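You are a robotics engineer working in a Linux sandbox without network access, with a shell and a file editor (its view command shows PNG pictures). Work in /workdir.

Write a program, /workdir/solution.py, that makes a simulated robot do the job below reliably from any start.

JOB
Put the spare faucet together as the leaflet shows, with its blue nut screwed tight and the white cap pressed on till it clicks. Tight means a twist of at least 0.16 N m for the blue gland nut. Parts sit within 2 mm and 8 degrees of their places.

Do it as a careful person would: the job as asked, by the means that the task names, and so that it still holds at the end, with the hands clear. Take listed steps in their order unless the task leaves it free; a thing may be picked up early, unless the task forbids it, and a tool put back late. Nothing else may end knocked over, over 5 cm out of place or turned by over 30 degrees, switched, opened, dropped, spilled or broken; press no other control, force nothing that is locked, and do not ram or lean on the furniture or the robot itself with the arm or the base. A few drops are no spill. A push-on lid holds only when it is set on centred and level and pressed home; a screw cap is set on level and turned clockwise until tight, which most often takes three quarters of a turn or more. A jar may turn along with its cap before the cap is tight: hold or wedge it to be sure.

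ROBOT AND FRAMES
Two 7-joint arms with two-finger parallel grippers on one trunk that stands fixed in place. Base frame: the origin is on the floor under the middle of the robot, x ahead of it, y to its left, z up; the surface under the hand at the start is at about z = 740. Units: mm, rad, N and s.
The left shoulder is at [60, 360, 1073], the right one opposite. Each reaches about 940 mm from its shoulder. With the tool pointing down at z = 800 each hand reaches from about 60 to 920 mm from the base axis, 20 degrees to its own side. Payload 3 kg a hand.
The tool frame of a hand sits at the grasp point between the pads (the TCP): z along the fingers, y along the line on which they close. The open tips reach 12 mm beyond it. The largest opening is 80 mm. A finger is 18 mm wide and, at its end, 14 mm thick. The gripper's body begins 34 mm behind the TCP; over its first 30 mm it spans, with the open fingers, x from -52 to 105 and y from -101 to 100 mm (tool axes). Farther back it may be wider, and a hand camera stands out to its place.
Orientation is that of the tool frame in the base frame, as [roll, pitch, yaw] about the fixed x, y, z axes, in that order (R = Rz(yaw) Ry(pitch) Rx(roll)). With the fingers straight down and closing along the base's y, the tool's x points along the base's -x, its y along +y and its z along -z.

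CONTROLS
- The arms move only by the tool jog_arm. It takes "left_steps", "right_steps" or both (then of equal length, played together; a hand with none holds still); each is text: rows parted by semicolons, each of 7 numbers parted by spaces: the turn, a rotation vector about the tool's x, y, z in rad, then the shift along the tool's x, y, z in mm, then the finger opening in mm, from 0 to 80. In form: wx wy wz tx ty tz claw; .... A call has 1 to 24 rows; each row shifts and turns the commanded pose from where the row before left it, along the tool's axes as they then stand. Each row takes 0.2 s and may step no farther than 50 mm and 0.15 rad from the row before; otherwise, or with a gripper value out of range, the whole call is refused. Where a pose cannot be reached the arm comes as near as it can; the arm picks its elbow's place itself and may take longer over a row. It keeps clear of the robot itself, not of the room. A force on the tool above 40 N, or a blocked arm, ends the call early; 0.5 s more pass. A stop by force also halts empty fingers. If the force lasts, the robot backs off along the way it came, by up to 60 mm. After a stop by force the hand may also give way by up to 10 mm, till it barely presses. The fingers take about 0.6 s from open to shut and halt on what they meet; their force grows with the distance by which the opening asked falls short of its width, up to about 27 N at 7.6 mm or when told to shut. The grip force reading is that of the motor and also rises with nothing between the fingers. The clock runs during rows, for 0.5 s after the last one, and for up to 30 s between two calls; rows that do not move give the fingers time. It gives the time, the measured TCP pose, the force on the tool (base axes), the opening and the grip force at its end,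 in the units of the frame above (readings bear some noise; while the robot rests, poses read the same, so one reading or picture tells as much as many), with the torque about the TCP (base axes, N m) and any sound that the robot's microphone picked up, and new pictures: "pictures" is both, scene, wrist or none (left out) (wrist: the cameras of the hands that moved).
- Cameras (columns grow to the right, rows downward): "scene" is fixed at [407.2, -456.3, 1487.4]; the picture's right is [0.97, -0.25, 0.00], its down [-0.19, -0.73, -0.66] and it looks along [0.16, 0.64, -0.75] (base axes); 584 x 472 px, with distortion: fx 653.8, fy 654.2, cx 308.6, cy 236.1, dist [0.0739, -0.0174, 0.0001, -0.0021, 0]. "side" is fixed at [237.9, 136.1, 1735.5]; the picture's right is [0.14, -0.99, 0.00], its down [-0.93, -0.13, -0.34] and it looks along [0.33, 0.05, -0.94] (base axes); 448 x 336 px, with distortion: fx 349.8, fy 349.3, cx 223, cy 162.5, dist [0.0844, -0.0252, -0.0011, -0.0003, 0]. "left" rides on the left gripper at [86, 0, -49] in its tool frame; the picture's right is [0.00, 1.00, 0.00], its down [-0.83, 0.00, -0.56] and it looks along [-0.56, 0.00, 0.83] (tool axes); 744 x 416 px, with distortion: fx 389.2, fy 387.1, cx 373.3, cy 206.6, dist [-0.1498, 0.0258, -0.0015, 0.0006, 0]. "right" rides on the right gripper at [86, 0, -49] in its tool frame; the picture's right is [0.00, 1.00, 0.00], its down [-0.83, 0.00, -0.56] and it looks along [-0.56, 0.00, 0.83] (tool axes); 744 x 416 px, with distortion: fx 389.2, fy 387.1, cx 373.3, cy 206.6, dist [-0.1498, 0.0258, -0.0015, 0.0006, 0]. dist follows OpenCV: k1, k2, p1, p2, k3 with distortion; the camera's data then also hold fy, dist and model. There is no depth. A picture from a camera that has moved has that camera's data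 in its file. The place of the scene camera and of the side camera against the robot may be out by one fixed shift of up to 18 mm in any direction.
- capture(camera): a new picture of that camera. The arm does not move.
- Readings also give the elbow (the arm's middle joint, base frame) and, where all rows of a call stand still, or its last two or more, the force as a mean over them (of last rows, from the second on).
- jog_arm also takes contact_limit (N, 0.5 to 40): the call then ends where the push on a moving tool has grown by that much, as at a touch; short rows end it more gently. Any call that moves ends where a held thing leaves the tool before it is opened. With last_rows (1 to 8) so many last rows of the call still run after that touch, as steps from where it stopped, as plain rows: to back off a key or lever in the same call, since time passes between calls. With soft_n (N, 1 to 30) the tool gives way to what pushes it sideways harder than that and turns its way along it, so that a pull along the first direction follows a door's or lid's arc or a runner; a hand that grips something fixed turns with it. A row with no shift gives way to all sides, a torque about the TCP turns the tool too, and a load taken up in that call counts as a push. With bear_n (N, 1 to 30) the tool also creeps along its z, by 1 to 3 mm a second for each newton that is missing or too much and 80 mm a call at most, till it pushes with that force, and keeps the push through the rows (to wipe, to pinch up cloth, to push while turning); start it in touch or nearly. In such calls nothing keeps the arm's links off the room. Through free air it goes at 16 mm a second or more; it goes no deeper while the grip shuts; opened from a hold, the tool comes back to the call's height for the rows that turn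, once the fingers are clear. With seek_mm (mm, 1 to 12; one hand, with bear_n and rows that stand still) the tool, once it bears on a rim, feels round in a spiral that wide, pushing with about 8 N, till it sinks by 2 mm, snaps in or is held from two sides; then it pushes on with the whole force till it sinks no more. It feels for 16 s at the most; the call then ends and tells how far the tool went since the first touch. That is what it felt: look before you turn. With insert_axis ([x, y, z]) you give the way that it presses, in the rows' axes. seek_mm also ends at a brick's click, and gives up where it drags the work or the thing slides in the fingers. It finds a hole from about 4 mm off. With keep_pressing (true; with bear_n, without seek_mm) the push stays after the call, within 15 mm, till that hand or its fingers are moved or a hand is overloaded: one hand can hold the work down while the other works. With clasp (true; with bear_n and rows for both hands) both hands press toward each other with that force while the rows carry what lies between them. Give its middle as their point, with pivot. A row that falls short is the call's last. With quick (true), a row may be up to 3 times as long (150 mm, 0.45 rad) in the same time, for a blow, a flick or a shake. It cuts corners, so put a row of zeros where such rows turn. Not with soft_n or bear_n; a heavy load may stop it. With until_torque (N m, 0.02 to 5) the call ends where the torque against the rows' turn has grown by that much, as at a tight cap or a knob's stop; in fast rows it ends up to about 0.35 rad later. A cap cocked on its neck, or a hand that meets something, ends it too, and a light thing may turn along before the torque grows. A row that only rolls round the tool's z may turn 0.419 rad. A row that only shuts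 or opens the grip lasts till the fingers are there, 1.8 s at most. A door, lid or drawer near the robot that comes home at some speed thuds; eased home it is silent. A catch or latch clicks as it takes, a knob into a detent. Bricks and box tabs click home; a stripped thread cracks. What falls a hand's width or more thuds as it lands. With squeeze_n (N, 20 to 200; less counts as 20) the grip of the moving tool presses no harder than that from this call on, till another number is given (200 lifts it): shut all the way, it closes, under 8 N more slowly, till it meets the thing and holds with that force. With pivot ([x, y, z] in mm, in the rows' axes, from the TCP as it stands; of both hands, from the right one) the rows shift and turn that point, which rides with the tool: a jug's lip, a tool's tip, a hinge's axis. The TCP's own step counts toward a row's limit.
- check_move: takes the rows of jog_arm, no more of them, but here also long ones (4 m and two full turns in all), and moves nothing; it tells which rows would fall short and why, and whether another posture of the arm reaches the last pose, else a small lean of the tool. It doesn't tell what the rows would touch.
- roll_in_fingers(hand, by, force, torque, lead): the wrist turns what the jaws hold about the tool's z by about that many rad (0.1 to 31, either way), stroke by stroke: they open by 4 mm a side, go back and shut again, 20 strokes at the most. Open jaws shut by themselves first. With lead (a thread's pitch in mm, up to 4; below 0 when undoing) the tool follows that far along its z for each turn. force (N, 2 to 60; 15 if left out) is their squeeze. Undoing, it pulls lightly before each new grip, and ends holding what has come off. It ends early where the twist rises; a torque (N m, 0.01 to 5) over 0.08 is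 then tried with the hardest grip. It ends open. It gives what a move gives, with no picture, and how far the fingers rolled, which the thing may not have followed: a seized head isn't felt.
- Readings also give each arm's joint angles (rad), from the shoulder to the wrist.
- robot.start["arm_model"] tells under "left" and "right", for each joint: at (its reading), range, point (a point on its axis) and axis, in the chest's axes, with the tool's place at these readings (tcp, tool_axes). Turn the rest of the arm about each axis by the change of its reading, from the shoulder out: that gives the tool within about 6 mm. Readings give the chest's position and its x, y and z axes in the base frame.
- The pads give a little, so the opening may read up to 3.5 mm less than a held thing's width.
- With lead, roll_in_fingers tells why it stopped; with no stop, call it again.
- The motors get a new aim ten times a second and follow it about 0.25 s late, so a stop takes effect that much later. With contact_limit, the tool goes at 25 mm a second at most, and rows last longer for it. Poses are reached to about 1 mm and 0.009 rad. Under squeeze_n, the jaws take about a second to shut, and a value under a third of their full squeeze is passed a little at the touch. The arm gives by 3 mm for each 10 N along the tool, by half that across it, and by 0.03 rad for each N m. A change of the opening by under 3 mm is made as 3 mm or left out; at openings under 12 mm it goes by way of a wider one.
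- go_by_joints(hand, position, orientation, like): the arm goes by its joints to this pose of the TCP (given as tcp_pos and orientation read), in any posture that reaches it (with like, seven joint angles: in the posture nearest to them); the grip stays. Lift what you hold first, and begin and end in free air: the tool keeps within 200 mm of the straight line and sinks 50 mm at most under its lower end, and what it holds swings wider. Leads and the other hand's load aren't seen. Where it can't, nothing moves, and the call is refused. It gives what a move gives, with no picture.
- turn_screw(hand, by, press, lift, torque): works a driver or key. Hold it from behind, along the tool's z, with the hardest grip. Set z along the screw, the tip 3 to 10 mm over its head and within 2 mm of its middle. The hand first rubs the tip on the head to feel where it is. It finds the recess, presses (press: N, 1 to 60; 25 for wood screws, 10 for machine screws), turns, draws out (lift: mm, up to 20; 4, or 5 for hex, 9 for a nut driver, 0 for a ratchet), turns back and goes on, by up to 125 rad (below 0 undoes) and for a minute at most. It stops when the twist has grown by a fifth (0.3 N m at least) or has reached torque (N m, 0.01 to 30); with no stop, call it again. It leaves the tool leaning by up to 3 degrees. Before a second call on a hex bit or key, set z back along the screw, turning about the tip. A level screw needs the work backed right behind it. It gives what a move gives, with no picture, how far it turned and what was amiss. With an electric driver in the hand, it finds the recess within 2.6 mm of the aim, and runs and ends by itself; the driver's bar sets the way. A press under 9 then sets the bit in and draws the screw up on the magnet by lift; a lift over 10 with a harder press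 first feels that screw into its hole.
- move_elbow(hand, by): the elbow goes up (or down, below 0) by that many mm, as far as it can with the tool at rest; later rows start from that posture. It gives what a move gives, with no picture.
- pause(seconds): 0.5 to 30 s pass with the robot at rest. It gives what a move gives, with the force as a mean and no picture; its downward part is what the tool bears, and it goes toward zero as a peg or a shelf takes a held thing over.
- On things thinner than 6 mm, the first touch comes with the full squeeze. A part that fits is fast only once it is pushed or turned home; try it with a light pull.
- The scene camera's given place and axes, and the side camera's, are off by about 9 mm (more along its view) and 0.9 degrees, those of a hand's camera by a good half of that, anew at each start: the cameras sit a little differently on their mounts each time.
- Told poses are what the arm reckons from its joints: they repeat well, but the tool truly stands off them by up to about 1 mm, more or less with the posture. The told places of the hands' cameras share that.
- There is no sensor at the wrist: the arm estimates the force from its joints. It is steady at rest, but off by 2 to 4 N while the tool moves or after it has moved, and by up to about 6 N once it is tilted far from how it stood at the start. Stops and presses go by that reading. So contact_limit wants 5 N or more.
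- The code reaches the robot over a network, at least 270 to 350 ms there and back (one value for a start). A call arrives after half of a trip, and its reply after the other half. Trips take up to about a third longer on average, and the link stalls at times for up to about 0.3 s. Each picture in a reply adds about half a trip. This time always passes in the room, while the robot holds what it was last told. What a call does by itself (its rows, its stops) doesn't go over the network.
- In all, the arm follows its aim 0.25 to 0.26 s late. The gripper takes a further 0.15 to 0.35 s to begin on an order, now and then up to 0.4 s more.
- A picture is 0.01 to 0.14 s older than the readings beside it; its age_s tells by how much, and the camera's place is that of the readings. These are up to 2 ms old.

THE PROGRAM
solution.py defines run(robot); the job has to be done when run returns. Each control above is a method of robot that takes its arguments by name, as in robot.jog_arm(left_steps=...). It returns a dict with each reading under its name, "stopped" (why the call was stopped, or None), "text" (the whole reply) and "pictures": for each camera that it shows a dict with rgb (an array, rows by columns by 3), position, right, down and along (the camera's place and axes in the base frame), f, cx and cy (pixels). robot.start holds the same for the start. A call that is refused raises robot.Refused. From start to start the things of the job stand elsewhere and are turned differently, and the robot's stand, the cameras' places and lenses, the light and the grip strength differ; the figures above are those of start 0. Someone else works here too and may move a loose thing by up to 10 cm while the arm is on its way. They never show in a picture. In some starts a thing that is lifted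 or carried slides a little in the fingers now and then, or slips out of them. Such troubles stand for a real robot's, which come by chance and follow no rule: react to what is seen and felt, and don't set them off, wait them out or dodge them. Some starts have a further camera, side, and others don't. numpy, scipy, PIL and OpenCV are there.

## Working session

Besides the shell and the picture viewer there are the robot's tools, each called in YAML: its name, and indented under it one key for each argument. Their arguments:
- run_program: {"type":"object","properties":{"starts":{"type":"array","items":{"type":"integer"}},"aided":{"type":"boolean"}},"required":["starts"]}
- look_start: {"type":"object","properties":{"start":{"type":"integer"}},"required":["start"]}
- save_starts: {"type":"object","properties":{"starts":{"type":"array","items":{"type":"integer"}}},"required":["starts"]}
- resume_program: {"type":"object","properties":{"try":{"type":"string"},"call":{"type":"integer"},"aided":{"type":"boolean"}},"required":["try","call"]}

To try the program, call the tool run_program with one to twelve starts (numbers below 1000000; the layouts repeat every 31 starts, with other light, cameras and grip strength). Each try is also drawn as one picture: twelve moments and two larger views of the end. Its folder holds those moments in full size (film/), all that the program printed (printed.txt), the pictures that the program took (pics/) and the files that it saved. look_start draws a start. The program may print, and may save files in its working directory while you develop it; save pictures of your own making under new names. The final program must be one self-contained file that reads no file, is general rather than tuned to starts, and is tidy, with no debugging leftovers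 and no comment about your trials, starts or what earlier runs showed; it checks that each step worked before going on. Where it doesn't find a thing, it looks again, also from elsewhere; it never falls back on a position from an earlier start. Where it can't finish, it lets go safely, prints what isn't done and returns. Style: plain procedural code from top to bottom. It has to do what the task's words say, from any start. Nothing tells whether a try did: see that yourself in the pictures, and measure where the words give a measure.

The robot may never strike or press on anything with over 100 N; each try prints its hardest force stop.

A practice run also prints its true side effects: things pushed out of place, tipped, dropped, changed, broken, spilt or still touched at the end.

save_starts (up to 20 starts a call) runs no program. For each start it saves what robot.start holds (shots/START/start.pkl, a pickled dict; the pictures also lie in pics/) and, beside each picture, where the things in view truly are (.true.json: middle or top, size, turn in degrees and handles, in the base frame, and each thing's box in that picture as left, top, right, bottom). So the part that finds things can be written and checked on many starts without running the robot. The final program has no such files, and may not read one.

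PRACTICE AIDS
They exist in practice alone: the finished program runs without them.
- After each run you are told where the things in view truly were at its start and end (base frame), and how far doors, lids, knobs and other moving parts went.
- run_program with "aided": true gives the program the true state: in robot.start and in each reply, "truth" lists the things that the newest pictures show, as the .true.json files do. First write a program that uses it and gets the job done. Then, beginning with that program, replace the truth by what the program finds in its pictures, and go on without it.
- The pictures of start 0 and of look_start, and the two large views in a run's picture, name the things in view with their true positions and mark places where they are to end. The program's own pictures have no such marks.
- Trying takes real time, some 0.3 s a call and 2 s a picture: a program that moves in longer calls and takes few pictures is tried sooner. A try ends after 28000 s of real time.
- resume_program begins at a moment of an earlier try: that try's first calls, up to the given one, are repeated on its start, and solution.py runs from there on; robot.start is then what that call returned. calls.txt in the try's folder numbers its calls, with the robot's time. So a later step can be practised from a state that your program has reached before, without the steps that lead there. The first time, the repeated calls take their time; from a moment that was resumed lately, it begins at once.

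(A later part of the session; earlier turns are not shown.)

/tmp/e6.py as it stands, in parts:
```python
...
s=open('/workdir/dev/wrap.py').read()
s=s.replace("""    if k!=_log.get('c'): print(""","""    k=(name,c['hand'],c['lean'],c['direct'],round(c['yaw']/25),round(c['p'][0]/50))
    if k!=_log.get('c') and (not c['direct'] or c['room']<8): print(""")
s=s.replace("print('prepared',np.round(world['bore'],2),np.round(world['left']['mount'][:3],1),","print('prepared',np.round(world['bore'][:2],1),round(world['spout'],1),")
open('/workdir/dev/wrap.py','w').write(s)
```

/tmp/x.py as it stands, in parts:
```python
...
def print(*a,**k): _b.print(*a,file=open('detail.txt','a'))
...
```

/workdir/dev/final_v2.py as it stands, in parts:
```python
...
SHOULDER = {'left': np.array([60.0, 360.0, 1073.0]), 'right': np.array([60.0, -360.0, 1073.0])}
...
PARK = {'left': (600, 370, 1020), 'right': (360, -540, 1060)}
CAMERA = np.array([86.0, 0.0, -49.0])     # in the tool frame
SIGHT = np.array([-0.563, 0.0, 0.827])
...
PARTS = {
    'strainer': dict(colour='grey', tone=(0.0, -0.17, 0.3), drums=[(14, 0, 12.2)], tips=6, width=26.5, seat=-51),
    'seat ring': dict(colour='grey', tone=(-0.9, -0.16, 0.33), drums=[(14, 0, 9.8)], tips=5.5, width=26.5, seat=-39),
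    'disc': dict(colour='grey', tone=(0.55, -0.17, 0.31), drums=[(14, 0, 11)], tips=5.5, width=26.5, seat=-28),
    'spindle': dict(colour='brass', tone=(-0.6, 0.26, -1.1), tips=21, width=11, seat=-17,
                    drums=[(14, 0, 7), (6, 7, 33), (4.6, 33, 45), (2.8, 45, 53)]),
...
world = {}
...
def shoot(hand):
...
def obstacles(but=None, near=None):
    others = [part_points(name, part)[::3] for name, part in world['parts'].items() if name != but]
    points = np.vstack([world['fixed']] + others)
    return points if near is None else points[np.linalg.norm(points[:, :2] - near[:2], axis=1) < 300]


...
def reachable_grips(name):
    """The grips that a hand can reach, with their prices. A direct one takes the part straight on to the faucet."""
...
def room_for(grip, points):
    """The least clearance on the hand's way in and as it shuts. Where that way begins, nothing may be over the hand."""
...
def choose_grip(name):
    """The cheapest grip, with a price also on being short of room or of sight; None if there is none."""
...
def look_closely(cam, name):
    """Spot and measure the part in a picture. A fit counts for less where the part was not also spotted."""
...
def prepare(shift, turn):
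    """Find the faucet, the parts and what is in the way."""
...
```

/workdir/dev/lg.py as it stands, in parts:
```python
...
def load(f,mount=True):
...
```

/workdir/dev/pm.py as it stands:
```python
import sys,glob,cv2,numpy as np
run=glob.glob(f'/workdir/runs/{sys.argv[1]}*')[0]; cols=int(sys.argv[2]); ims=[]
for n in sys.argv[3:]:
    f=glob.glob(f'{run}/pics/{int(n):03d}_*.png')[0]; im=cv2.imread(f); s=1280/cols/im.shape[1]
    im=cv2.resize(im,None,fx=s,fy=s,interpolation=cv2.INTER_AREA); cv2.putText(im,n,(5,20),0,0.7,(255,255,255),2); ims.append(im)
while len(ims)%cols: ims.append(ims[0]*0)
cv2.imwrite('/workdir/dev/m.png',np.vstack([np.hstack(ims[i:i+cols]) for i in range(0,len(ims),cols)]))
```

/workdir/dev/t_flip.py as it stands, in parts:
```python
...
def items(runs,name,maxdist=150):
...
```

```bash
cd /workdir; sed -n 960,1440p solution.py
```

```text
    return sight


def inspect(name):
    """Find out how a part lies that may have fallen: on its side from straight above, upside down from a slant."""
    hand, place = 'left', world['parts'][name]['pose'][:3]
    az = bearing(hand, place)
    p, yaw, lean = view_pose(place, 180, az - (180 if distance(hand, place) > 700 else 90), -32)
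    world[hand]['opening'] = 80
    travel(hand, drawn_in(hand, p, yaw, lean), yaw, lean)
    note_parts([shoot(hand)])
    world['fallen'] = None
    if world['parts'][name]['tipped'] == 90 or name not in FACES:
        return
    for turn in (0, -60, 60, -120, -180):
        p = world['parts'][name]['pose'][:3] + (0, 0, 50)
        travel(hand, drawn_in(hand, p, az + turn, 0), az + turn, 0)
        cam = shoot(hand)
        sight = look_closely(cam, name)
        if sight['quality'] > 0.45:
            world['parts'][name]['tipped'] = 180 * upside_down(cam, name, sight['pose'])
            return


def approach(name):
    """Bring a hand over the part, until two looks agree on how to grip it or its place can be had only roughly."""
    grip, looks, unclear = None, 0, []
    for _ in range(12):
        if name not in world['parts']:
            search(name)
            if any(same_place(world['parts'][name], part) for part in unclear):
                world['parts'][name]['rough'] = True
        rough = world['parts'][name].get('rough')
        if name == world['fallen'] and not rough:
            inspect(name)
        last, grip = grip, choose_grip(name)
        if not grip:
            raise Trouble('no hand can get at it')
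        hand = grip['hand']
        looks = looks + 1 if last and same_grip(grip, last, 5) else 0
        if looks == 2 and np.linalg.norm(grip['p'] - last['p']) < 3:
            return grip
        if looks:
            looks = 1
            low = 22 + grip['lean'] + max(0, world[hand]['mount'][2])
            move_exactly(hand, over_grip(grip, low if grip['direct'] else 50), grip['yaw'])
        else:
            world['failed'].append(grip)
            if not (world[hand].get('calibrated') or world['parts'][name]['tipped'] == 90 or rough):
                calibrate(hand, world['parts'][name]['pose'], lambda cam, _: look_closely(cam, name))
            world[hand]['opening'] = grip['opening']
            travel(hand, over_grip(grip, 55), grip['yaw'], grip['lean'])
            world['failed'].pop()
        if rough:
            return grip
        if look_closely(shoot(hand), name)['quality'] <= 0.35:
            unclear.append(world['parts'].pop(name))
            grip = None
    raise Trouble('it was not seen clearly')


def square_spindle(p):
    """Shut the fingers on the spindle's square, which turns it in line with them unless they jam on its corners."""
    hand, points = 'left', obstacles('spindle', p)
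    yaw, lean, opening = (world[hand][key] for key in ('yaw', 'lean', 'opening'))
    lower(hand, p)
    for turn in (0, 30, -30):
        if turn and not (in_reach(hand, p, yaw + turn, lean) and clearance(points, p, yaw + turn, lean, opening) > 2.5):
            continue
        move_exactly(hand, p, yaw + turn)
        square = abs(set_fingers(hand, 0) - SQUARE) < 1
        if square and turn:
            move(hand, p, yaw)
        set_fingers(hand, opening)
        if square:
            return
    raise Trouble('its square could not be turned')


def grasp(name, grip):
    """Go down on the part and shut the fingers. One that is not held as expected has to be set down and looked at."""
    hand, p, part = grip['hand'], grip['p'], world['parts'][name]
    lower(hand, p)
    width = set_fingers(hand, 0)
    if not 4 < width < 2 * PARTS[name]['drums'][0][0] + 2:
        set_fingers(hand, grip['opening'])
        raise Trouble('the fingers did not shut on it')
    unsure = part.get('rough') or abs(width - grip['width']) > 2.5
    if unsure:
        grip = dict(grip, width=width, release=grip['lean'], direct=False)
    if unsure or part['tipped'] or near_plate(p, 10):
        world['fallen'] = name
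    del world['parts'][name]
    here, axes = measured(hand)
    world['held'] = dict(grip, name=name, tipped=part['tipped'], turned=part['pose'][3] - grip['yaw'],
                         offset=(part['pose'][:3] - here) @ axes * (1, 0, 1), points=(part_points(name, part) - here) @ axes)


def take(name):
    """Grip the part and lift it. Returns whether it can go straight on to the faucet."""
    grip = approach(name)
    world['failed'].append(grip)
    hand, p, out = grip['hand'], grip['p'], way_out(name, grip)
    world[hand]['retreat'] = over_grip(grip, 55)
    move(hand, over_grip(grip, 22), grip['yaw'])
    if name == 'spindle' and grip['direct']:          # turning it in the bore would drag the disc round
        square_spindle(p + (0, 0, 15))
    grasp(name, grip)
    world['failed'].clear()
    if out.any():
        move(hand, p + (0, 0, 3))
        move(hand, p + out)
    retreat = world[hand].pop('retreat')
    if abs(grip['lean']) > STEEP:
        move(hand, retreat + out)
    rise(hand)
    return world['held']['direct']


def let_go():
    held = world.pop('held')
    set_fingers(held['hand'], held['width'] + 17)
    rise(held['hand'])


def free_spots():
    """Bare places on the table within the left hand's easy reach, the roomiest first."""
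    grid = level_grid(MAP_CORNER, MAP_SIZE, CELL, TABLE)[::4, ::4]
    bare = ndimage.distance_transform_edt(np.pad(world['bare'], 1))[1:-1:4, 1:-1:4] * CELL
    near = np.linalg.norm(grid - world['bore'], axis=2) < 400
    spots = grid[(bare > 45) & near & (np.abs(distance('left', grid) - 630) < 100)]
    points = obstacles()
    gaps = cdist(spots[:, :2], points[:, :2]) - 60 * (points[:, 2] > TABLE + 30)
    far = np.linalg.norm(spots - on_axis(-105) + (170, 0, 0), axis=1)
    return spots[np.argsort(0.05 * far - np.minimum(gaps.min(axis=1), 100))]


def landings():
    """Poses of the hand that put the held part on a free spot, each with how the part then lies."""
    held = world['held']
    hand, name, lean = held['hand'], held['name'], held['release']
    tipped, turned = held['tipped'], held['turned']
    if lean != held['lean']:
        tipped, turned = (0, 180) if name == 'lever' else (tipped - 90, 0)
    for spot, turn in itertools.product(free_spots(), (0, 40, -40, 80, -80)):
        yaw = az = bearing(hand, spot)
        if lean < -60:
            yaw -= 90 * SIDE[hand]
        elif name == 'lever' or tipped:
            wanted = bearing('left', spot) - 90 if tipped else world['spout']
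            yaw += SIDE[hand] * np.clip(wrap(SIDE[hand] * (wanted - turned - az) + 40) - 40, -170, 100)
        yaw += turn
        axes = frame(yaw, lean)
        p = spot - np.r_[(axes @ held['offset'])[:2], min((held['points'] @ axes[2]).min(), -over_tips(lean) - 3)]
        if (in_reach(hand, p, yaw, lean) and distance(hand, wrist_at(p, yaw, lean)) > 450
                and clearance(obstacles(name, p), p, yaw, lean, held['width'] + 17) > 15):
            yield p, yaw, dict(pose=np.r_[spot, yaw + turned], tipped=tipped)


def set_down():
    """Put the held part on a free spot, where the next grip is a good one."""
    held, choices = world['held'], []
    hand, name = held['hand'], held['name']
    for p, yaw, part in itertools.islice(landings(), 40):
        world['parts'][name] = part
        choices.append(((choose_grip(name) or dict(price=np.inf))['price'], p, yaw, part))
        if choices[-1][0] < 60:
            break
    if not choices:
        raise Trouble('there is no free spot on the table')
    _, p, yaw, world['parts'][name] = min(choices, key=lambda choice: choice[0])
    travel(hand, p + (0, 0, 15), yaw, held['release'])
    move(hand, p - (0, 0, 1), step=2, contact_limit=6)
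    let_go()


# ---------------------------------------------------------------- fitting a part

def tcp_for(height, yaw):
    """The TCP that puts the held part's foot on the bore's axis, that high over the rim."""
    return on_axis(height) - frame(yaw, world['lean']) @ world['held']['offset']


def press(force, **options):
    """Push down with this force; returns how far the hand sank."""
    before = measured('left')[0][2]
    jog('left', [[0] * 6] * 6, bear_n=force, **options)
    adopt_pose('left')
    return before - world['left']['p'][2]


def press_cap():
    for force in (14, 20, 26):
        if 'snap' not in world['heard']:
            press(force)
    if 'snap' not in world['heard']:
        raise Trouble('it did not click')


def touch_top(height, yaw):
    """Bring the shut fingertips down on to what ends that high over the rim; returns where the TCP should then be."""
    hand, top = 'left', on_axis(height + TIP)
    world[hand]['opening'] = 0
    travel(hand, top + (0, 0, 14), yaw, world['lean'])
    move(hand, top - (0, 0, 3), step=1.5, contact_limit=7)
    return top


def put_on(name):
    """Bring the held part down the bore's axis, as far as it goes or the fingers can follow it."""
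    hand, part = 'left', PARTS[name]
    top = 0 if 'spindle' in world['todo'] else SPINDLE_TOP
    goal = -4 if name == 'nut' else max(part['seat'], 0.8 - part['tips'])
    yaw = fitting_yaw(name, world['held']['turned'])
    travel(hand, tcp_for(top + 12, yaw), yaw, world['lean'])
    move_exactly(hand, tcp_for(top + 2, yaw))
    aim = tcp_for(goal, yaw)
    move(hand, aim - (0, 0, 0 if goal > part['seat'] and name != 'nut' else 2), step=1.5, contact_limit=7)
    short = measured(hand)[0][2] - aim[2]
    for options in ({}, {'seek_mm': 3}, {'seek_mm': 3}):          # feeling round at the bottom would turn the disc
        if short > 2.5:
            short -= press(8, **options)
    if short > (2.5 if top == 0 and name != 'spindle' else 7):
        raise Trouble('it does not go in')
    if name == 'cap':
        press_cap()
    let_go()


def look_at_faucet(back, height, turn=0):
    """A picture from this far beside the bore's axis and this high over the rim, or the nearest in reach."""
    hand = 'left'
    az = bearing(hand, world['bore'])
    for nearer, yaw in itertools.product(range(0, 200, 4), (turn, az + 45, az + 80)):
        p = on_axis(height) - spin(yaw) @ (back, 0, 0) - frame(yaw, 0) @ eye(hand) - spin(az) @ (nearer, 0, 0)
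        if in_reach(hand, p, yaw, 0):
            travel(hand, p, yaw, 0)
            return shoot(hand)
    raise Trouble('the faucet is out of reach')


def lever_error():
    """How far the lever's handle points off the spout, or None if there is no handle."""
    direction, width = direction_of([look_at_faucet(90, 160)], 'blue', 52, PARTS['lever']['seat'] + 5)
    return wrap(direction - world['spout']) if 10 < width < 25 else None


def shows_top(cam, name):
    """Whether the picture of the faucet shows the part's top where it belongs."""
    part, away = PARTS[name], heading(cam, world['bore'])
    radius, _, top = part['drums'][0]
    if name == 'strainer':
        points = np.vstack([arc(r, 1.5, away, 80)[0] for r in (3, 5, 7)])
    else:
        points = arc(0.8 * radius, top, away + 180 * (part['seat'] > -15), 70)[0]
    tones = sample(cam['tones'], project(cam, points + on_axis(part['seat'])))
    rim = sample(cam['tones'], project(cam, arc(16.3, 0, away, 110)[0] + world['bore']))
    light = tones[:, 0] - np.median(rim[:, 0])
    matches = {'strainer': light > -1.25, 'seat ring': light < -1.2, 'disc': light > -0.8}
    share = np.mean(matches.get(name, colour_masks(tones)[part['colour']]))
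    return share > 0.6


def clear_mouth(name):
    """If the part has stuck in the bore's mouth, take it back to the table. Returns whether the mouth was free."""
    hand, lean = 'left', world['lean']
    cam = look_at_faucet(70, 100)
    wall = np.vstack([arc(15.5, -depth, heading(cam, world['bore']), 55)[0] for depth in (2, 5, 8)])
    share = np.mean(colour_masks(sample(cam['tones'], project(cam, wall + world['bore'])))['brass'])
    if share > 0.8:
        return True
    world['parts'][name] = dict(pose=np.r_[on_axis(-14), 0], tipped=90, rough=True)
    grip = dict(hand=hand, p=on_axis(over_tips(lean) + 1.5), yaw=0, lean=lean, opening=45)
    world[hand]['opening'] = grip['opening']
    travel(hand, grip['p'] + (0, 0, 25), 0, lean)
    grasp(name, grip)
    set_down()
    return False


def seen_in_place(name):
    if name == 'lever':
        return lever_error() is not None
    deep = PARTS[name]['seat'] < -15
    if deep and name != 'spindle' and not clear_mouth(name):
        return False
    view = (30, 125) if deep else (60, 140)
    return any(shows_top(look_at_faucet(*view, turn), name) for turn in (0, -50))


def align_disc():
    """Turn the disc in the bore under one finger, until its windows lie across the spout."""
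    hand, finger, top = 'left', np.array([0, -22, TIP]), PARTS['disc']['seat'] + 11
    for allowed in (3, 3, 4, 5, 6):
        windows = disc_windows(look_at_faucet(30, 125), on_axis(PARTS['disc']['seat']), 9)
        error = wrap(windows - world['spout'] - 90, 180)
        if abs(error) < allowed:
            return
        world[hand]['opening'] = 30
        yaw = bearing(hand, world['bore']) + 20
        p = on_axis(top) - frame(yaw, world['lean']) @ finger
        travel(hand, p + (0, 0, 25), yaw, world['lean'])
        lower(hand, p + (0, 0, 3))
        press(6)
        twist = world[hand]['axes'].T @ (0, 0, -np.radians(np.clip(1.2 * error, -40, 40)) / 6)
        jog(hand, [[*twist, 0, 0, 0]] * 6, bear_n=6, pivot=finger.tolist())
        adopt_pose(hand)
    raise Trouble('its windows do not lie across the spout')


def seat_spindle():
    """Press the parts home through the spindle, whose height tells if they all lie flat."""
    hand, top = 'left', touch_top(SPINDLE_TOP, fitting_yaw('spindle', 0))
    for force in (12, 25):
        press(force)
        high = world[hand]['p'][2] - top[2]
        if high < 1.8:
            break
    move_exactly(hand, top + (0, 0, 14))
    if abs(high) > 2.5:
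        raise Trouble('the parts in the bore do not lie flat')
    set_fingers(hand, 24)
    square_spindle(top - (0, 0, 17))


def screw_nut():
    """Turn the nut down by quarter turns, until twice in a row it holds against more twist than is asked for."""
    hand, lean = 'left', world['lean']
    p, yaw = on_axis(over_tips(lean)), bearing(hand, world['bore']) + 45
    world[hand]['opening'] = 54
    travel(hand, p + (0, 0, 25), yaw, lean)
    lower(hand, p)
    held = 0
    for _ in range(20):
        move_exactly(hand, p, yaw, lean)
        set_fingers(hand, 0)
        stopped = move(hand, p - (0, 0, 1), yaw - 90, until_torque=0.3)
        turned = yaw - world[hand]['yaw']
        world['screwed'] += turned
        held = held + 1 if stopped and turned < 35 else 0
        set_fingers(hand, 54)
        if held == 2:
            break
    if held < 2 or world['screwed'] < 800:
        raise Trouble('the nut did not run down and tighten')


def straighten_lever():
    """Shut the fingers on the handle over the spout until it points along it."""
    hand = 'left'
    for allowed in (3, 4, 6):
        error = lever_error()
        if error is None:
            break
        if abs(error) < allowed:
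            return
        world[hand]['opening'] = 70
        p = on_axis(PARTS['lever']['seat'] - 2 + TIP) + 45 * spin(world['spout'])[:, 0]
        travel(hand, p + (0, 0, 25), wrap(world['spout'], 180), 0)
        lower(hand, p)
        set_fingers(hand, 14)
        set_fingers(hand, 40)
    raise Trouble('the lever does not point along the spout')


def finish_cap():
    """A cap that came out of the fingers on the lever has still to be pressed home."""
    if 'snap' not in world['heard']:
        touch_top(PARTS['cap']['seat'] + PARTS['cap']['drums'][-1][2], 0)
        press_cap()
    straighten_lever()


FINISH = {'disc': align_disc, 'spindle': seat_spindle, 'nut': screw_nut, 'lever': straighten_lever, 'cap': finish_cap}


def recover():
    """Get the hands free and up after a step that failed. The part in question has to be found anew."""
    for name in world['todo'][:1]:
        world['parts'].pop(name, None)
    for hand in SHOULDER:
        opening = world['reply'][hand + '_opening']
        if 'held' not in world and opening > world[hand]['opening'] + 2:
            set_fingers(hand, opening + 10)
        if 'retreat' in world[hand]:
            move(hand, world[hand].pop('retreat'))
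        rise(hand)
        if abs(world['reply'][hand + '_joint angles'][4]) > 1.8:
            unwind(hand)
    if 'held' in world:
        if world['reply'][world['held']['hand'] + '_opening'] > world['held']['width'] - 5:
            set_down()
        else:
            let_go()


def persist(task, step, tries):
    """Do the step with the first of these arguments, and with the next whenever it fails."""
    for count, arguments in enumerate(tries):
        try:
            if count:
                recover()
            return step(*arguments)
        except Trouble as trouble:
            print(f'{task}: {trouble}')
    raise Lost(f'{task} failed {len(tries)} times')


def fit(name):
    """Fetch the part and put it on, unless a try that was cut short has left it in its place."""
    if name not in world['parts'] and world['brought'] == name and seen_in_place(name):
        return
    for _ in range(6):
        if take(name):
            break
        set_down()
    else:
        raise Trouble('it could not be brought to lie as needed')
    world.update(brought=name, heard='')
    put_on(name)
    if not seen_in_place(name):
        raise Trouble('it is not in its place')


def prepare(shift, turn):
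    """Find the faucet, the parts and what is in the way."""
    cams = survey(shift, turn)
    rough = max((spot_bore(cam) for cam in cams), key=lambda spot: spot[0])[1]
    p, yaw, lean = view_pose(rough, 260, bearing('left', rough), 0)
    travel('left', drawn_in('left', p, yaw, lean), yaw, lean)
    bore, close = calibrate('left', np.r_[spot_bore(shoot('left'))[1], 0], measure_bore)
    world['bore'] = bore[:3]
    world['spout'], width = direction_of(close, 'brass', 45, -30)
    if not 8 < width < 50:
        raise Trouble('the spout was not seen')
    world['faucet'], world['under'] = np.vstack(faucet_pieces()), under_faucet()
    cams = [mounted(cam, world['left']['mount']) for cam in cams]
    world['first'] = cams + [cam for cam in close if cam['stance'][0][2] > RIM + 65]
    note_parts(cams)
    map_obstacles(cams)
    aslant = bearing('left', bore) + 46
    world['lean'] = next((lean for lean in range(20) if in_reach('left', on_axis(CARRY - RIM), aslant, lean)), 20)


def withdraw():
    recover()
    for hand in ('right', 'left'):
        park(hand)


def run(robot):
    world.clear()
    world.update(robot=robot, reply=robot.start, parts={}, todo=list(PARTS), failed=[], fixed=np.zeros((0, 3)),
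                 brought=None, fallen=None, screwed=0.0, heard='')
    for hand in SHOULDER:
        world[hand] = dict(opening=80.0, mount=np.zeros(6))
        adopt_pose(hand)
    try:
        persist('finding the faucet', prepare, SURVEYS)
        for name in PARTS:
            persist(f'fitting the {name}', fit, [[name]] * 8)
            if name in FINISH:
                persist(f'finishing the {name}', FINISH[name], [[]] * 3)
            world['todo'].remove(name)
            fitted = dict(pose=np.r_[on_axis(PARTS[name]['seat']), world['spout']], tipped=0)
            world['fixed'] = np.vstack([world['fixed'], part_points(name, fitted)[::2]])
    except (Lost, robot.Refused) as reason:
        print(f'Not done: {", ".join(world["todo"])} ({reason})')
    try:
        persist('moving the hands clear', withdraw, [[]] * 3)
    except (Lost, robot.Refused) as reason:
        print(f'The hands are not clear ({reason})')
```

```bash
cd /workdir; python - <<'E'
import glob,cv2,numpy as np
ims=[]
for r in sorted(glob.glob('runs/060_start*')):
    f=sorted(glob.glob(r+'/pics/*_left.png'),key=lambda s:int(s.split('/')[-1].split('_')[0]))[-1]
    im=cv2.imread(f); im=cv2.resize(im,None,fx=0.57,fy=0.57,interpolation=cv2.INTER_AREA); cv2.putText(im,r[-4:],(5,20),0,0.7,(255,255,255),2); ims.append(im)
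while len(ims)%3: ims.append(ims[0]*0)
cv2.imwrite('dev/m.png',np.vstack([np.hstack(ims[i:i+3]) for i in range(0,len(ims),3)]))
E
```

```text
(no output)
```

View /workdir/dev/m.png

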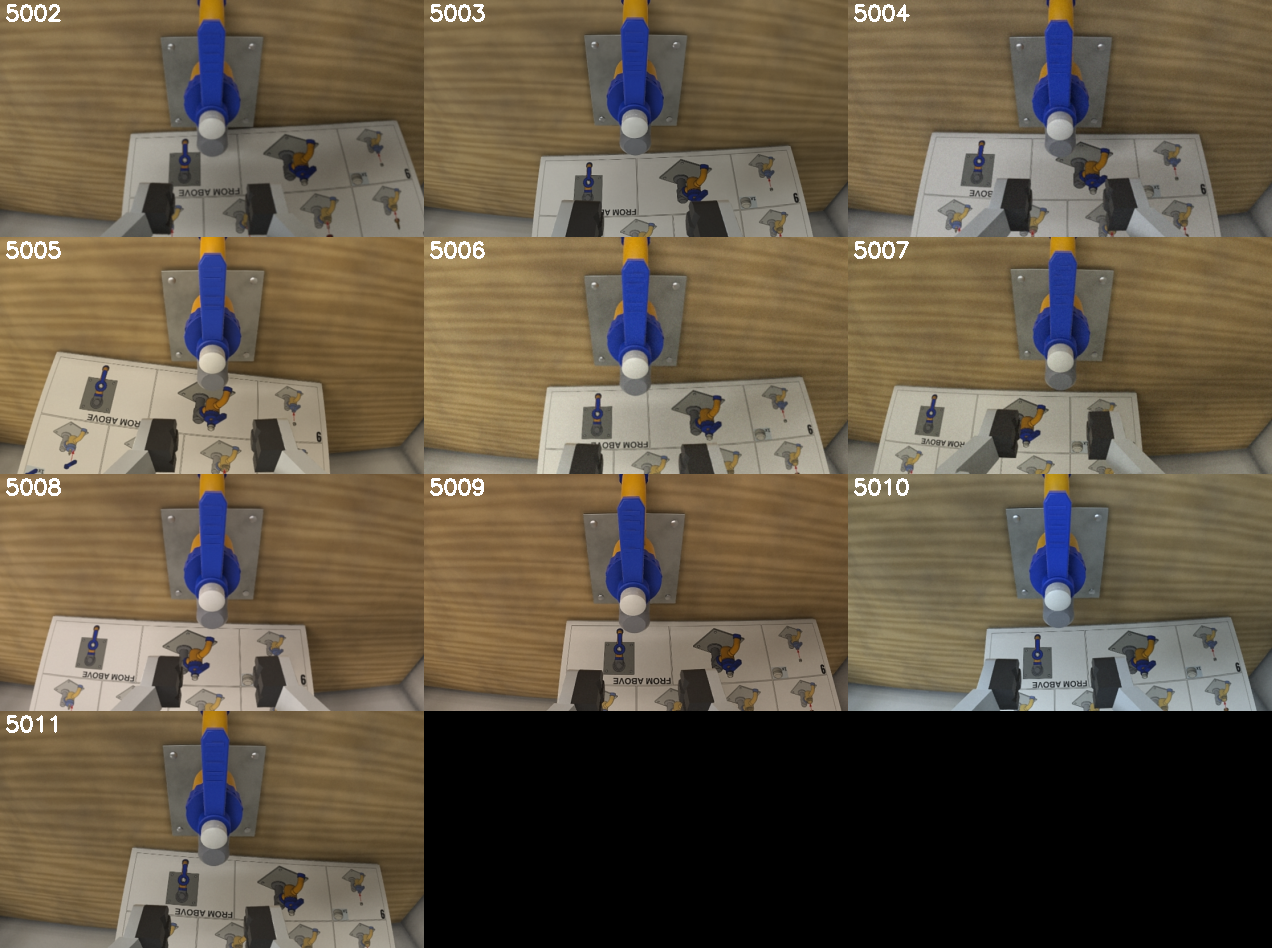

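```bash
cd /workdir; python - <<'E'
import glob,cv2,numpy as np
ims=[]
for r in sorted(glob.glob('runs/060_start*')):
    f=sorted(glob.glob(r+'/pics/*_left.png'),key=lambda s:int(s.split('/')[-1].split('_')[0]))[-1]
    im=cv2.imread(f)[20:270,335:410]; im=cv2.resize(im,None,fx=1.7,fy=2.2,interpolation=cv2.INTER_CUBIC)
    g=im[...,0].astype(float); m=np.median(g[60:250,50:80]); im=np.clip((g-m)*6+128,0,255).astype(np.uint8)
    cv2.putText(im,r[-4:],(5,20),0,0.7,255,2); ims.append(im)
cv2.imwrite('dev/m.png',np.hstack(ims))
E
grep -n capture runs/060_start5009/calls.txt | head -3; python - <<'E'
import glob,json
r='/workdir/runs/060_start5009'
calls={int(l.split()[0].strip(':.')):l for l in open(r+'/calls.txt') if l.split() and l.split()[0].strip(':.').isdigit()}
for f in sorted(glob.glob(r+'/pics/*.json')):
    n=int(f.split('/')[-1].split('_')[0]); d=json.load(open(f))
    if 380<n<760: print(f.split('/')[-1][:-5],[round(v) for v in d['position']],[round(v,2) for v in d['along']],calls.get(n,'')[:22].strip())
E
```

```text
13:13 17.2 s capture
15:15 20.7 s capture
18:18 24.6 s capture
387_left [491, 108, 810] [0.89, -0.16, -0.42] 387 568.6 s jog_arm
401_left [525, 166, 809] [0.7, -0.58, -0.41] 401 590.3 s jog_arm
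414_left [491, 107, 810] [0.9, -0.16, -0.42] 414 609.7 s jog_arm
417_left [494, 108, 805] [0.9, -0.16, -0.42] 417 613.2 s jog_arm
430_left [525, 167, 810] [0.7, -0.58, -0.41] 430 628.7 s capture
442_left [491, 107, 810] [0.9, -0.16, -0.42] 442 646.1 s jog_arm
455_left [524, 167, 810] [0.7, -0.58, -0.41] 455 668.2 s jog_arm
468_left [491, 108, 809] [0.9, -0.16, -0.42] 468 689.3 s jog_arm
470_left [494, 108, 804] [0.9, -0.16, -0.42] 470 692.7 s jog_arm
481_left [548, 87, 1088] [0.48, -0.16, -0.86] 481 707.6 s jog_arm
486_left [595, 338, 1108] [0.41, -0.01, -0.91] 486 715.7 s jog_arm
489_left [407, 338, 1128] [0.28, -0.02, -0.96] 489 720.4 s jog_arm
495_left [412, 5, 1124] [0.27, -0.16, -0.95] 495 728.3 s jog_arm
503_left [626, 91, 923] [-0.01, -0.04, -1.0] 503 741.0 s jog_arm
514_left [540, 184, 810] [0.59, -0.7, -0.42] 514 757.8 s jog_arm
531_left [492, 107, 810] [0.89, -0.16, -0.42] 531 781.5 s jog_arm
533_left [494, 107, 806] [0.89, -0.16, -0.42] 533 782.9 s capture
545_left [524, 167, 809] [0.7, -0.58, -0.42] 545 801.4 s jog_arm
558_left [491, 107, 810] [0.9, -0.15, -0.42] 558 821.0 s jog_arm
560_left [494, 107, 805] [0.9, -0.15, -0.42] 560 822.4 s capture
572_left [524, 167, 810] [0.7, -0.58, -0.42] 572 840.8 s jog_arm
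588_left [491, 107, 810] [0.89, -0.16, -0.42] 588 862.1 s capture
602_left [524, 166, 811] [0.7, -0.58, -0.42] 602 880.5 s jog_arm
616_left [491, 108, 810] [0.89, -0.16, -0.42] 616 902.1 s move_elbow
629_left [524, 166, 810] [0.7, -0.58, -0.42] 629 922.0 s jog_arm
645_left [491, 108, 811] [0.89, -0.16, -0.42] 645 947.1 s jog_arm
655_left [549, 88, 1089] [0.48, -0.16, -0.86] 655 962.6 s jog_arm
660_left [595, 339, 1108] [0.41, -0.02, -0.91] 660 969.4 s jog_arm
664_left [407, 338, 1128] [0.29, -0.02, -0.96] 664 975.1 s jog_arm
670_left [412, 5, 1123] [0.27, -0.16, -0.95] 670 984.5 s jog_arm
679_left [626, 91, 923] [-0.02, -0.04, -1.0] 679 998.3 s jog_arm
691_left [540, 183, 810] [0.59, -0.7, -0.41] 691 1015.4 s jog_arm
706_left [491, 107, 810] [0.9, -0.16, -0.42] 706 1038.0 s jog_arm
718_left [524, 167, 810] [0.7, -0.58, -0.42] 718 1054.6 s jog_arm
731_left [492, 108, 809] [0.9, -0.15, -0.42] 731 1075.9 s jog_arm
745_left [525, 167, 810] [0.7, -0.58, -0.42] 745 1096.7 s jog_arm
757_left [491, 107, 811] [0.89, -0.15, -0.42] 757 1118.9 s jog_arm
```

View /workdir/dev/m.png

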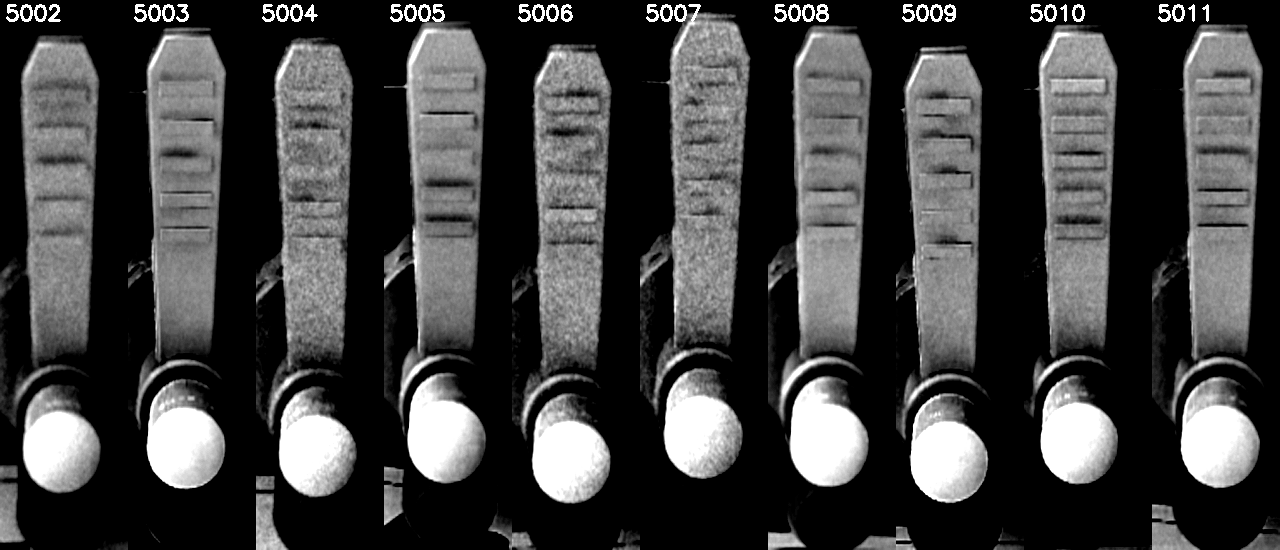

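```bash
cd /workdir; python dev/pm.py 060_start5009 3 387 401 414 417 430 503 514 531 533; ls runs/060_start5009/pics | grep png | awk -F_ '$1+0>300 && $1+0<400 || $1+0>756' | tr '\n' ' '; cat dev/build.sh; cat dev/ed.py; wc dev/src/*
```

```text
1009_left.png 1013_left.png 1031_left.png 1033_left.png 1039_left.png 1042_left.png 1062_left.png 1067_left.png 314_left.png 343_left.png 358_left.png 374_left.png 387_left.png 757_left.png 769_left.png 771_left.png 805_left.png 807_left.png 825_left.png 828_left.png 831_left.png 845_left.png 935_right.png 941_right.png 945_right.png 950_right.png 955_right.png 960_right.png 966_right.png 974_right.png 979_right.png 984_right.png #!/bin/bash
cd /workdir; cat dev/src/[a-z]_*.py > dev/prog.py
if [ "$1" = final ]; then cp dev/prog.py solution.py; else cat dev/prog.py dev/wrap.py $2 > solution.py; fi
python -c "import ast;ast.parse(open('solution.py').read())"; wc -l solution.py
A,B,C,D,E_=['/workdir/dev/src/'+n for n in('a_head.py','b_move.py','c_see.py','d_plan.py','e_steps.py')]
def sub(f,a,b):
    s=open(f).read(); assert s.count(a)==1,(f,s.count(a),a); open(f,'w').write(s.replace(a,b))
def fn(f,name,new):
    """replace a whole top-level function"""
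    import re
    s=open(f).read(); m=re.search(r'^def '+name+r'\(.*?(?=^\S|\Z)',s[s.index('def '+name+'('):],re.S|re.M)
    i=s.index('def '+name+'('); j=re.search(r'\n\n\n(?=\S)|\Z',s[i:]).start()+i
    tail=s[j:]
    if not new: tail=tail.lstrip('\n')
    open(f,'w').write(s[:i]+new.strip('\n')+(tail if tail or not new else '\n\n\n'))
   70   655  4163 dev/src/a_head.py
  201  1052  8395 dev/src/b_move.py
  502  3176 25018 dev/src/c_see.py
  362  2373 18257 dev/src/d_plan.py
  298  1483 11984 dev/src/e_steps.py
 1433  8739 67817 total
```

View /workdir/dev/m.png

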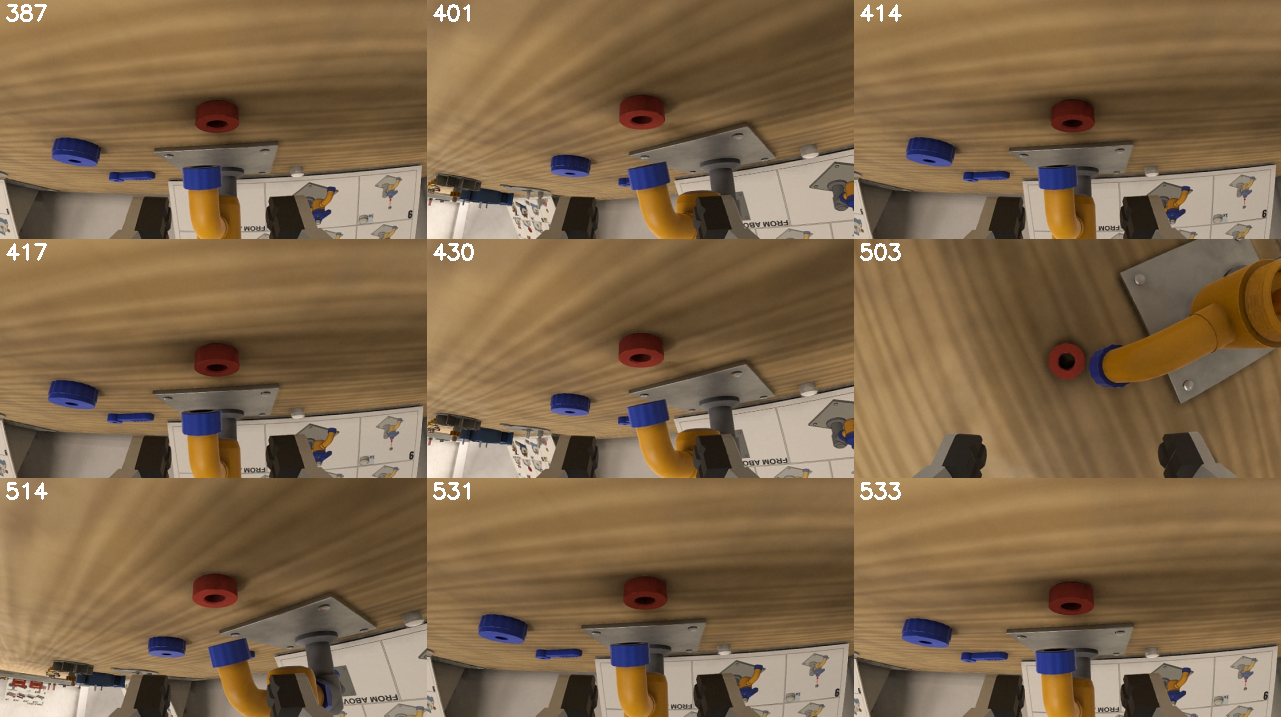

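```bash
cd /workdir; cat dev/t_map.py; echo ------; cat dev/wrap.py; ls runs/060_start5009/pics | grep png | awk -F_ '$1+0<400' | tr '\n' ' '; cat runs/060_start5009/pics/387_left.json; ls dev
```

```text
import sys,pickle,glob,time
import numpy as np
src=sys.argv[1]; G={}; exec(open(src).read(),G); globals().update({k:v for k,v in G.items() if k!='__builtins__'})
w=pickle.load(open(glob.glob(f'runs/{sys.argv[2]}*')[0]+'/world.pkl','rb')); world.update(w); world['parts']={}
if 'faucet_under' in G or "world['under']" in open(src).read():
    old=w['fixed']; q=(old-world['bore'])@spin(world['spout']+180)
    keep=~((q[:,0]>-95)&(q[:,0]<101)&(np.abs(q[:,1])<61)&(old[:,2]<TABLE+120))
    world['fixed']=np.vstack([old[keep],faucet_points()]); world['under']=under_faucet()
for h in SHOULDER: world[h].update(p=np.array(PARK[h],float))
step=int(sys.argv[3]); xs=range(-120,-19,step) if len(sys.argv)<6 else range(*eval(sys.argv[5]),step); ys=range(60,-61,-step) if len(sys.argv)<7 else range(*eval(sys.argv[6]),-step)
t=time.time(); out=[]
for name in sys.argv[4].split(','):
    yaw=0
    if ':' in name: name,yaw=name.split(':'); yaw=float(yaw)
    rows=[f'{name} {yaw}'.ljust(len(xs)+6)]
    for y in ys:
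        r=f'{y:4d} '
        for x in xs:
            p=on_faucet([[x,y,0]])[0]; part=dict(pose=np.r_[p,yaw],tipped=0); pts=part_points(name,part)
            q=(pts-world['bore'])@spin(world['spout']+180)
            inplate=np.any(np.all((q[:,:2]>PLATE[0,:2])&(q[:,:2]<PLATE[1,:2]),axis=1))
            if inplate or cdist(pts,world['faucet']).min()<1.5 or (name=='spindle' and np.hypot(x+74,y)<18): r+=' '; continue
            world['parts']={name:part}; g=choose_grip(name)
            c='#'
            if g:
                c='.' if g['direct'] else ('r' if g['hand']=='right' else '+' if g['lean']>20 else '-' if g['lean']<-20 else 'o')
                try: way_out(name,g)
                except Trouble: c='H'
            r+=c
        rows.append(r+' ')
    out.append(rows)
for l in zip(*out): print('|'.join(l))
print(round(time.time()-t),'s')
------


# ======== development logging (not part of the program)
import pickle as _pickle, sys as _sys, time as _time
_KEY={'strainer':'strainer','seat ring':'seat ring','disc':'valve disc','spindle':'spindle','packing ring':'packing','nut':'gland','lever':'faucet lever','cap':'lever cap'}
_log={'n':0,'truth':{}}
class _Spy:
    def __init__(s,r): s.r=r; s.start=r.start; s.Refused=r.Refused
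    def __getattr__(s,k):
        f=getattr(s.r,k)
        def g(**kw):
            r=f(**kw); _log['call']=_log.get('call',0)+1
            if isinstance(r,dict) and 'left_tcp_pos' in r and k!='capture':
                h='right' if 'right_steps' in kw or kw.get('hand')=='right' else 'left'; fr=_sys._getframe(1); st=[]
                while fr and fr.f_code.co_name!='run': st.append(fr.f_code.co_name); fr=fr.f_back
                A=Rotation.from_euler('xyz',r[h+'_orientation']).as_matrix()
                open('log.txt','a').write(f"{_log['call']} {r['clock']} {'<'.join(st[1:5])} {h[0]} {r[h+'_tcp_pos']} y{np.degrees(np.arctan2(-A[0,1],A[1,1])):.1f} l{np.degrees(np.arcsin(-A[2,0])):.1f} F{r[h+'_contact_force']} Tz{r[h+'_wrist_torque'][2]} o{r[h+'_opening']} e{np.round(r[h+'_elbow']).astype(int)} { {a:b for a,b in kw.items() if 'steps' not in a} or ''} {r.get('heard') or ''} {(r.get('stopped') or '')[:110]}\n")
            if k=='capture':
                fr=_sys._getframe(2); fr=fr.f_back if fr.f_code.co_name=='debug_shot' else fr; h=kw['camera']; tag=fr.f_code.co_name; name=world['todo'][0].replace(' ','') if world.get('todo') else 'end'
                for t in r.get('truth',[]): _log['truth'][t['name']]=t
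                p=dict(r['pictures'][h]); p['rgb']=cv2.imencode('.png',p['rgb'])[1]
                W={q:world[q] for q in ('held','bore','lean','spout','parts','todo','fallen') if q in world}
                _log['n']+=1
                _pickle.dump(dict(pic=p,hand=h,arm=dict(world[h]),reply={a:b for a,b in world['reply'].items() if a not in('pictures','arm_model','truth')},truth=r.get('truth'),world=W),open(f"p{_log['n']:03d}_{name}_{tag}.pkl",'wb'))
                if 'held' in world and r.get('truth'):
                    H=world['held']; t=[t for t in r['truth'] if _KEY[H['name']] in t['name']]
                    if t:
                        t=t[0]; P,A=measured(h); c=np.array(t['centre'],float)
                        if H['name']=='lever': c-=28.5*spin(t['yaw'])[:,0]
                        c[2]-=t['size'][2]/2 if t['tilt']<1 else PARTS[H['name']]['drums'][-1][2]/2
                        e=(c-P)@A-H['offset']
                        if (np.abs(e).max()>1.9 or t['tilt']>2) and not H['tipped']: print('   ~slid',H['name'],tag,_log['n'],np.round(e,1),'tilt',t['tilt'],'yaw',round(wrap(t['yaw']-world[h]['yaw']-H['turned'])))
            elif isinstance(r,dict):
                if k=='move_elbow': _log['el']=_log.get('el',0)+1; False and print('   ~elbow',world['reply'][kw['hand']+'_elbow'],r[kw['hand']+'_elbow'],r['stopped'],round(r['clock']-world['reply']['clock'],1),np.round(np.array(r[kw['hand']+'_tcp_pos'])-world['reply'][kw['hand']+'_tcp_pos'],1))
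                if r.get('heard'): print('   ~heard',r['heard'],r['clock'])
                if r.get('stopped') and 'as much as was asked' not in r['stopped'] and 'torque grew' not in r['stopped'] and 'it sank' not in r['stopped'] and k=='jog_arm': print('   ~stop',r['clock'],r['stopped'][:150],r['left_tcp_pos'],r['left_opening'])
                _log['elbow']=max(_log.get('elbow',(0,0)),(round(r['left_elbow'][1]),r['clock'])); _log['q7']=max(_log.get('q7',0),abs(r['left_joint angles'][6]) if k=='jog_arm' else 0)
            return r
        return g
def debug_shot(hand): shoot(hand)
_run=run; _choose=choose_grip; _prepare=prepare
def choose_grip(name):
    c=_choose(name)
    if not c or 'held' in world: return c
    k=(name,c['hand'],c['lean'],c['direct'],round(c['yaw']/8),round(c['p'][0]/20))
    k=(name,c['hand'],c['lean'],c['direct'],round(c['yaw']/25),round(c['p'][0]/50))
    if k!=_log.get('c') and not c['direct']: print('  plan',name,c['hand'][0],round(c['yaw']),round(c['lean']),'' if c['direct'] else f"relay {c['release']} w{c['width']}",*np.round(world['parts'][name]['pose'][[0,1,3]]).astype(int),world['parts'][name]['tipped'] or '')
    _log['c']=k; return c
def prepare(*a):
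    _prepare(*a); print('prepared',np.round(world['bore'][:2],1),round(world['spout'],1),'lean',world['lean'],'missing',[n for n in PARTS if n not in world['parts']])
    _pickle.dump({k:v for k,v in world.items() if k not in('robot','reply')},open('world.pkl','wb'))
def run(robot):
    t=_time.process_time()
    try: _run(_Spy(robot))
    finally: print('END',_log.get('el'),'elbow',_log.get('elbow'),'q7',_log.get('q7'),'cpu',round(_time.process_time()-t),'pics',_log['n'],'todo',world.get('todo'))
000_left.png 000_right.png 000_scene.png 000_side.png 016_left.png 018_left.png 022_left.png 028_left.png 031_left.png 035_left.png 039_left.png 045_left.png 051_left.png 058_left.png 067_left.png 076_left.png 086_left.png 088_left.png 120_left.png 128_left.png 134_left.png 139_left.png 150_left.png 152_left.png 155_left.png 162_left.png 170_left.png 181_left.png 183_left.png 205_left.png 210_left.png 217_left.png 223_left.png 225_left.png 247_left.png 249_left.png 274_left.png 279_left.png 283_left.png 287_left.png 289_left.png 314_left.png 343_left.png 358_left.png 374_left.png 387_left.png {"position": [491.1, 108.3, 810.1], "right": [0.1735, 0.9848, -0.0014], "down": [0.4117, -0.0712, 0.9085], "along": [0.8946, -0.1582, -0.4178], "f": 389.2, "cx": 373.3, "cy": 206.6, "fy": 387.1, "dist": [-0.1498, 0.0258, -0.0015, 0.0006, 0], "model": "radial", "age_s": 0.113}bores.pkl
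build.sh
core1.py
core2.py
ed.py
final_v1.py
final_v2.py
fit1.py
geo.py
layouts.pkl
lg.py
lib0.py
m.png
m1.png
m2.png
mont.py
pm.py
prog.py
setup.py
show.py
src
summ.py
t_chg.py
t_cut.py
t_detect.py
t_disc.py
t_elbow.py
t_flip.py
t_flip2.py
t_gal.py
t_hem.py
t_lev.py
t_lie.py
t_map.py
t_masks.py
t_mc.py
t_meas.py
t_plan.py
t_spot.py
t_win.py
trace.py
wrap.py
x_drop.py
x_lev.py
x_over.py
x_under.py
```

```bash
cd /workdir; cat > dev/t_ping.py <<'E'
import sys,json,glob
import numpy as np
src=sys.argv[1]; exec(open(src).read())
r='runs/060_start5009/pics/'
seq=[16,18,22,28,31,35,39,45,51,58,67,76]
class R:
    def capture(s,camera):
        n=seq.pop(0); d=json.load(open(f'{r}{n:03d}_left.json')); d['rgb']=cv2.imread(f'{r}{n:03d}_left.png')[...,::-1]
        return {'pictures':{'left':d}}
def travel(hand,p,yaw,lean): world[hand].update(p=np.array(p,float),yaw=yaw,lean=lean)
world.update(robot=R(),parts={},todo=list(PARTS),failed=[],fixed=np.zeros((0,3)),brought=None,fallen=None)
for h in SHOULDER: world[h]=dict(opening=80.,mount=np.zeros(6),p=np.array(PARK[h],float),yaw=0,lean=0)
prepare((0,0),0)
print(world['bore'],world['spout'],world['lean'],world['left']['mount'].round(3)); print({k:v['pose'].round(1) for k,v in world['parts'].items()})
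for n in ['strainer','seat ring','disc','spindle']: world['todo'].remove(n); world['parts'].pop(n,None)
import pickle; pickle.dump({k:v for k,v in world.items() if k!='robot'},open('/tmp/w5009.pkl','wb'))
name='packing ring'; grip=None
for n in [343,358,374,387,401,414,417,430,442,455]:
    seq.append(n); cam=shoot('left')
    d=cam['told']; ax=np.column_stack([(0,1,0),np.cross(SIGHT,(0,1,0)),SIGHT]); A=d[1]@ax.T
    world['left'].update(p=d[0]-A@CAMERA,yaw=np.degrees(np.arctan2(-A[0,1],A[1,1])),lean=np.degrees(np.arcsin(-A[2,0])))
    s=look_closely(cam,name); pts=obstacles(name,world['parts'][name]['pose'])
    here=[(round(room_for(g,pts),1),round(g['price']),g['opening']) for g in reachable_grips(name) if g['hand']=='left' and abs(g['yaw']-world['left']['yaw'])<3 and abs(g['lean']-world['left']['lean'])<1.5]
    g=choose_grip(name)
    print(n,'at',world['left']['p'].round(),round(world['left']['yaw']),round(world['left']['lean']),'q',round(s['quality'],2),world['parts'][name]['pose'][:2].round(1),'here',here,'->',g and (round(g['yaw']),g['lean'],round(g['price']),round(room_for(g,pts),1),g['opening'],g['p'].round(1)))
E
python dev/t_ping.py dev/final_v2.py
```

```text
[719.94594361  70.82430369 845.        ] -180.0 0 [-3.068e+00 -2.020e-01  3.007e+00  1.600e-02  9.000e-03 -1.000e-03]
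{'packing ring': array([620.1,  86.1, 740. ,   0. ]), 'nut': array([673.2, -66.2, 740. ,   0. ]), 'disc': array([656.7,   6.4, 740. ,   0. ]), 'strainer': array([565.9, 298.7, 740. ,   0. ]), 'lever': array([ 810.9, -105.6,  740. ,   98.9]), 'seat ring': array([750.8, 191.6, 740. ,   0. ]), 'cap': array([813.2, 169.4, 740. ,   0. ]), 'spindle': array([ 553.5, -233.5,  740. ,    0. ])}
343 at [600. 112. 813.] -50 31 q 1.0 [621.2  84.3] here [(6.8, 133, 43.5), (6.8, 158, 36.5), (10.3, 143, 43.5), (10.3, 168, 36.5)] -> (-10, 31, 169, 11.1, 43.5, array([616.3,  85.2, 757.1]))
358 at [589.  90. 813.] -10 31 q 1.0 [621.8  85.2] here [(5.6, 133, 43.5), (5.6, 158, 36.5), (10.3, 143, 43.5), (10.3, 168, 36.5)] -> (-40, 31, 165, 9.0, 43.5, array([621.8,  85.2, 757.1]))
374 at [600. 104. 812.] -40 31 q 1.0 [621.3  84.5] here [] -> (-10, 31, 170, 10.9, 43.5, array([616.4,  85.4, 757.1]))
387 at [589.  91. 812.] -10 31 q 1.0 [622.4  85.2] here [(5.2, 133, 43.5), (5.2, 158, 36.5), (9.8, 143, 43.5), (9.8, 168, 36.5)] -> (-40, 31, 166, 8.8, 43.5, array([622.4,  85.2, 757.1]))
401 at [601. 103. 812.] -40 31 q 1.0 [621.3  84.2] here [] -> (-10, 31, 170, 11.0, 43.5, array([616.4,  85.1, 757.1]))
414 at [589.  90. 812.] -10 31 q 1.0 [621.3  85.4] here [(6.1, 133, 43.5), (6.1, 158, 36.5), (10.9, 143, 43.5), (10.9, 168, 36.5)] -> (-10, 31, 170, 10.9, 43.5, array([616.4,  86.2, 757.1]))
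417 at [591.  91. 808.] -10 31 q 1.0 [622.2  85.1] here [(5.4, 133, 43.5), (5.4, 158, 36.5), (10.0, 143, 43.5), (10.0, 168, 36.5)] -> (-40, 31, 166, 8.8, 43.5, array([622.2,  85.1, 757.1]))
430 at [601. 104. 813.] -40 31 q 1.0 [621.3  84.3] here [] -> (-10, 31, 170, 11.0, 43.5, array([616.4,  85.1, 757.1]))
442 at [589.  90. 813.] -10 31 q 1.0 [622.  85.] here [(5.6, 133, 43.5), (5.6, 158, 36.5), (10.2, 143, 43.5), (10.2, 168, 36.5)] -> (-40, 31, 166, 8.9, 43.5, array([622. ,  85. , 757.1]))
455 at [600. 104. 812.] -40 31 q 1.0 [620.8  84.8] here [] -> (-10, 31, 168, 11.4, 43.5, array([615.8,  85.7, 757.1]))
```

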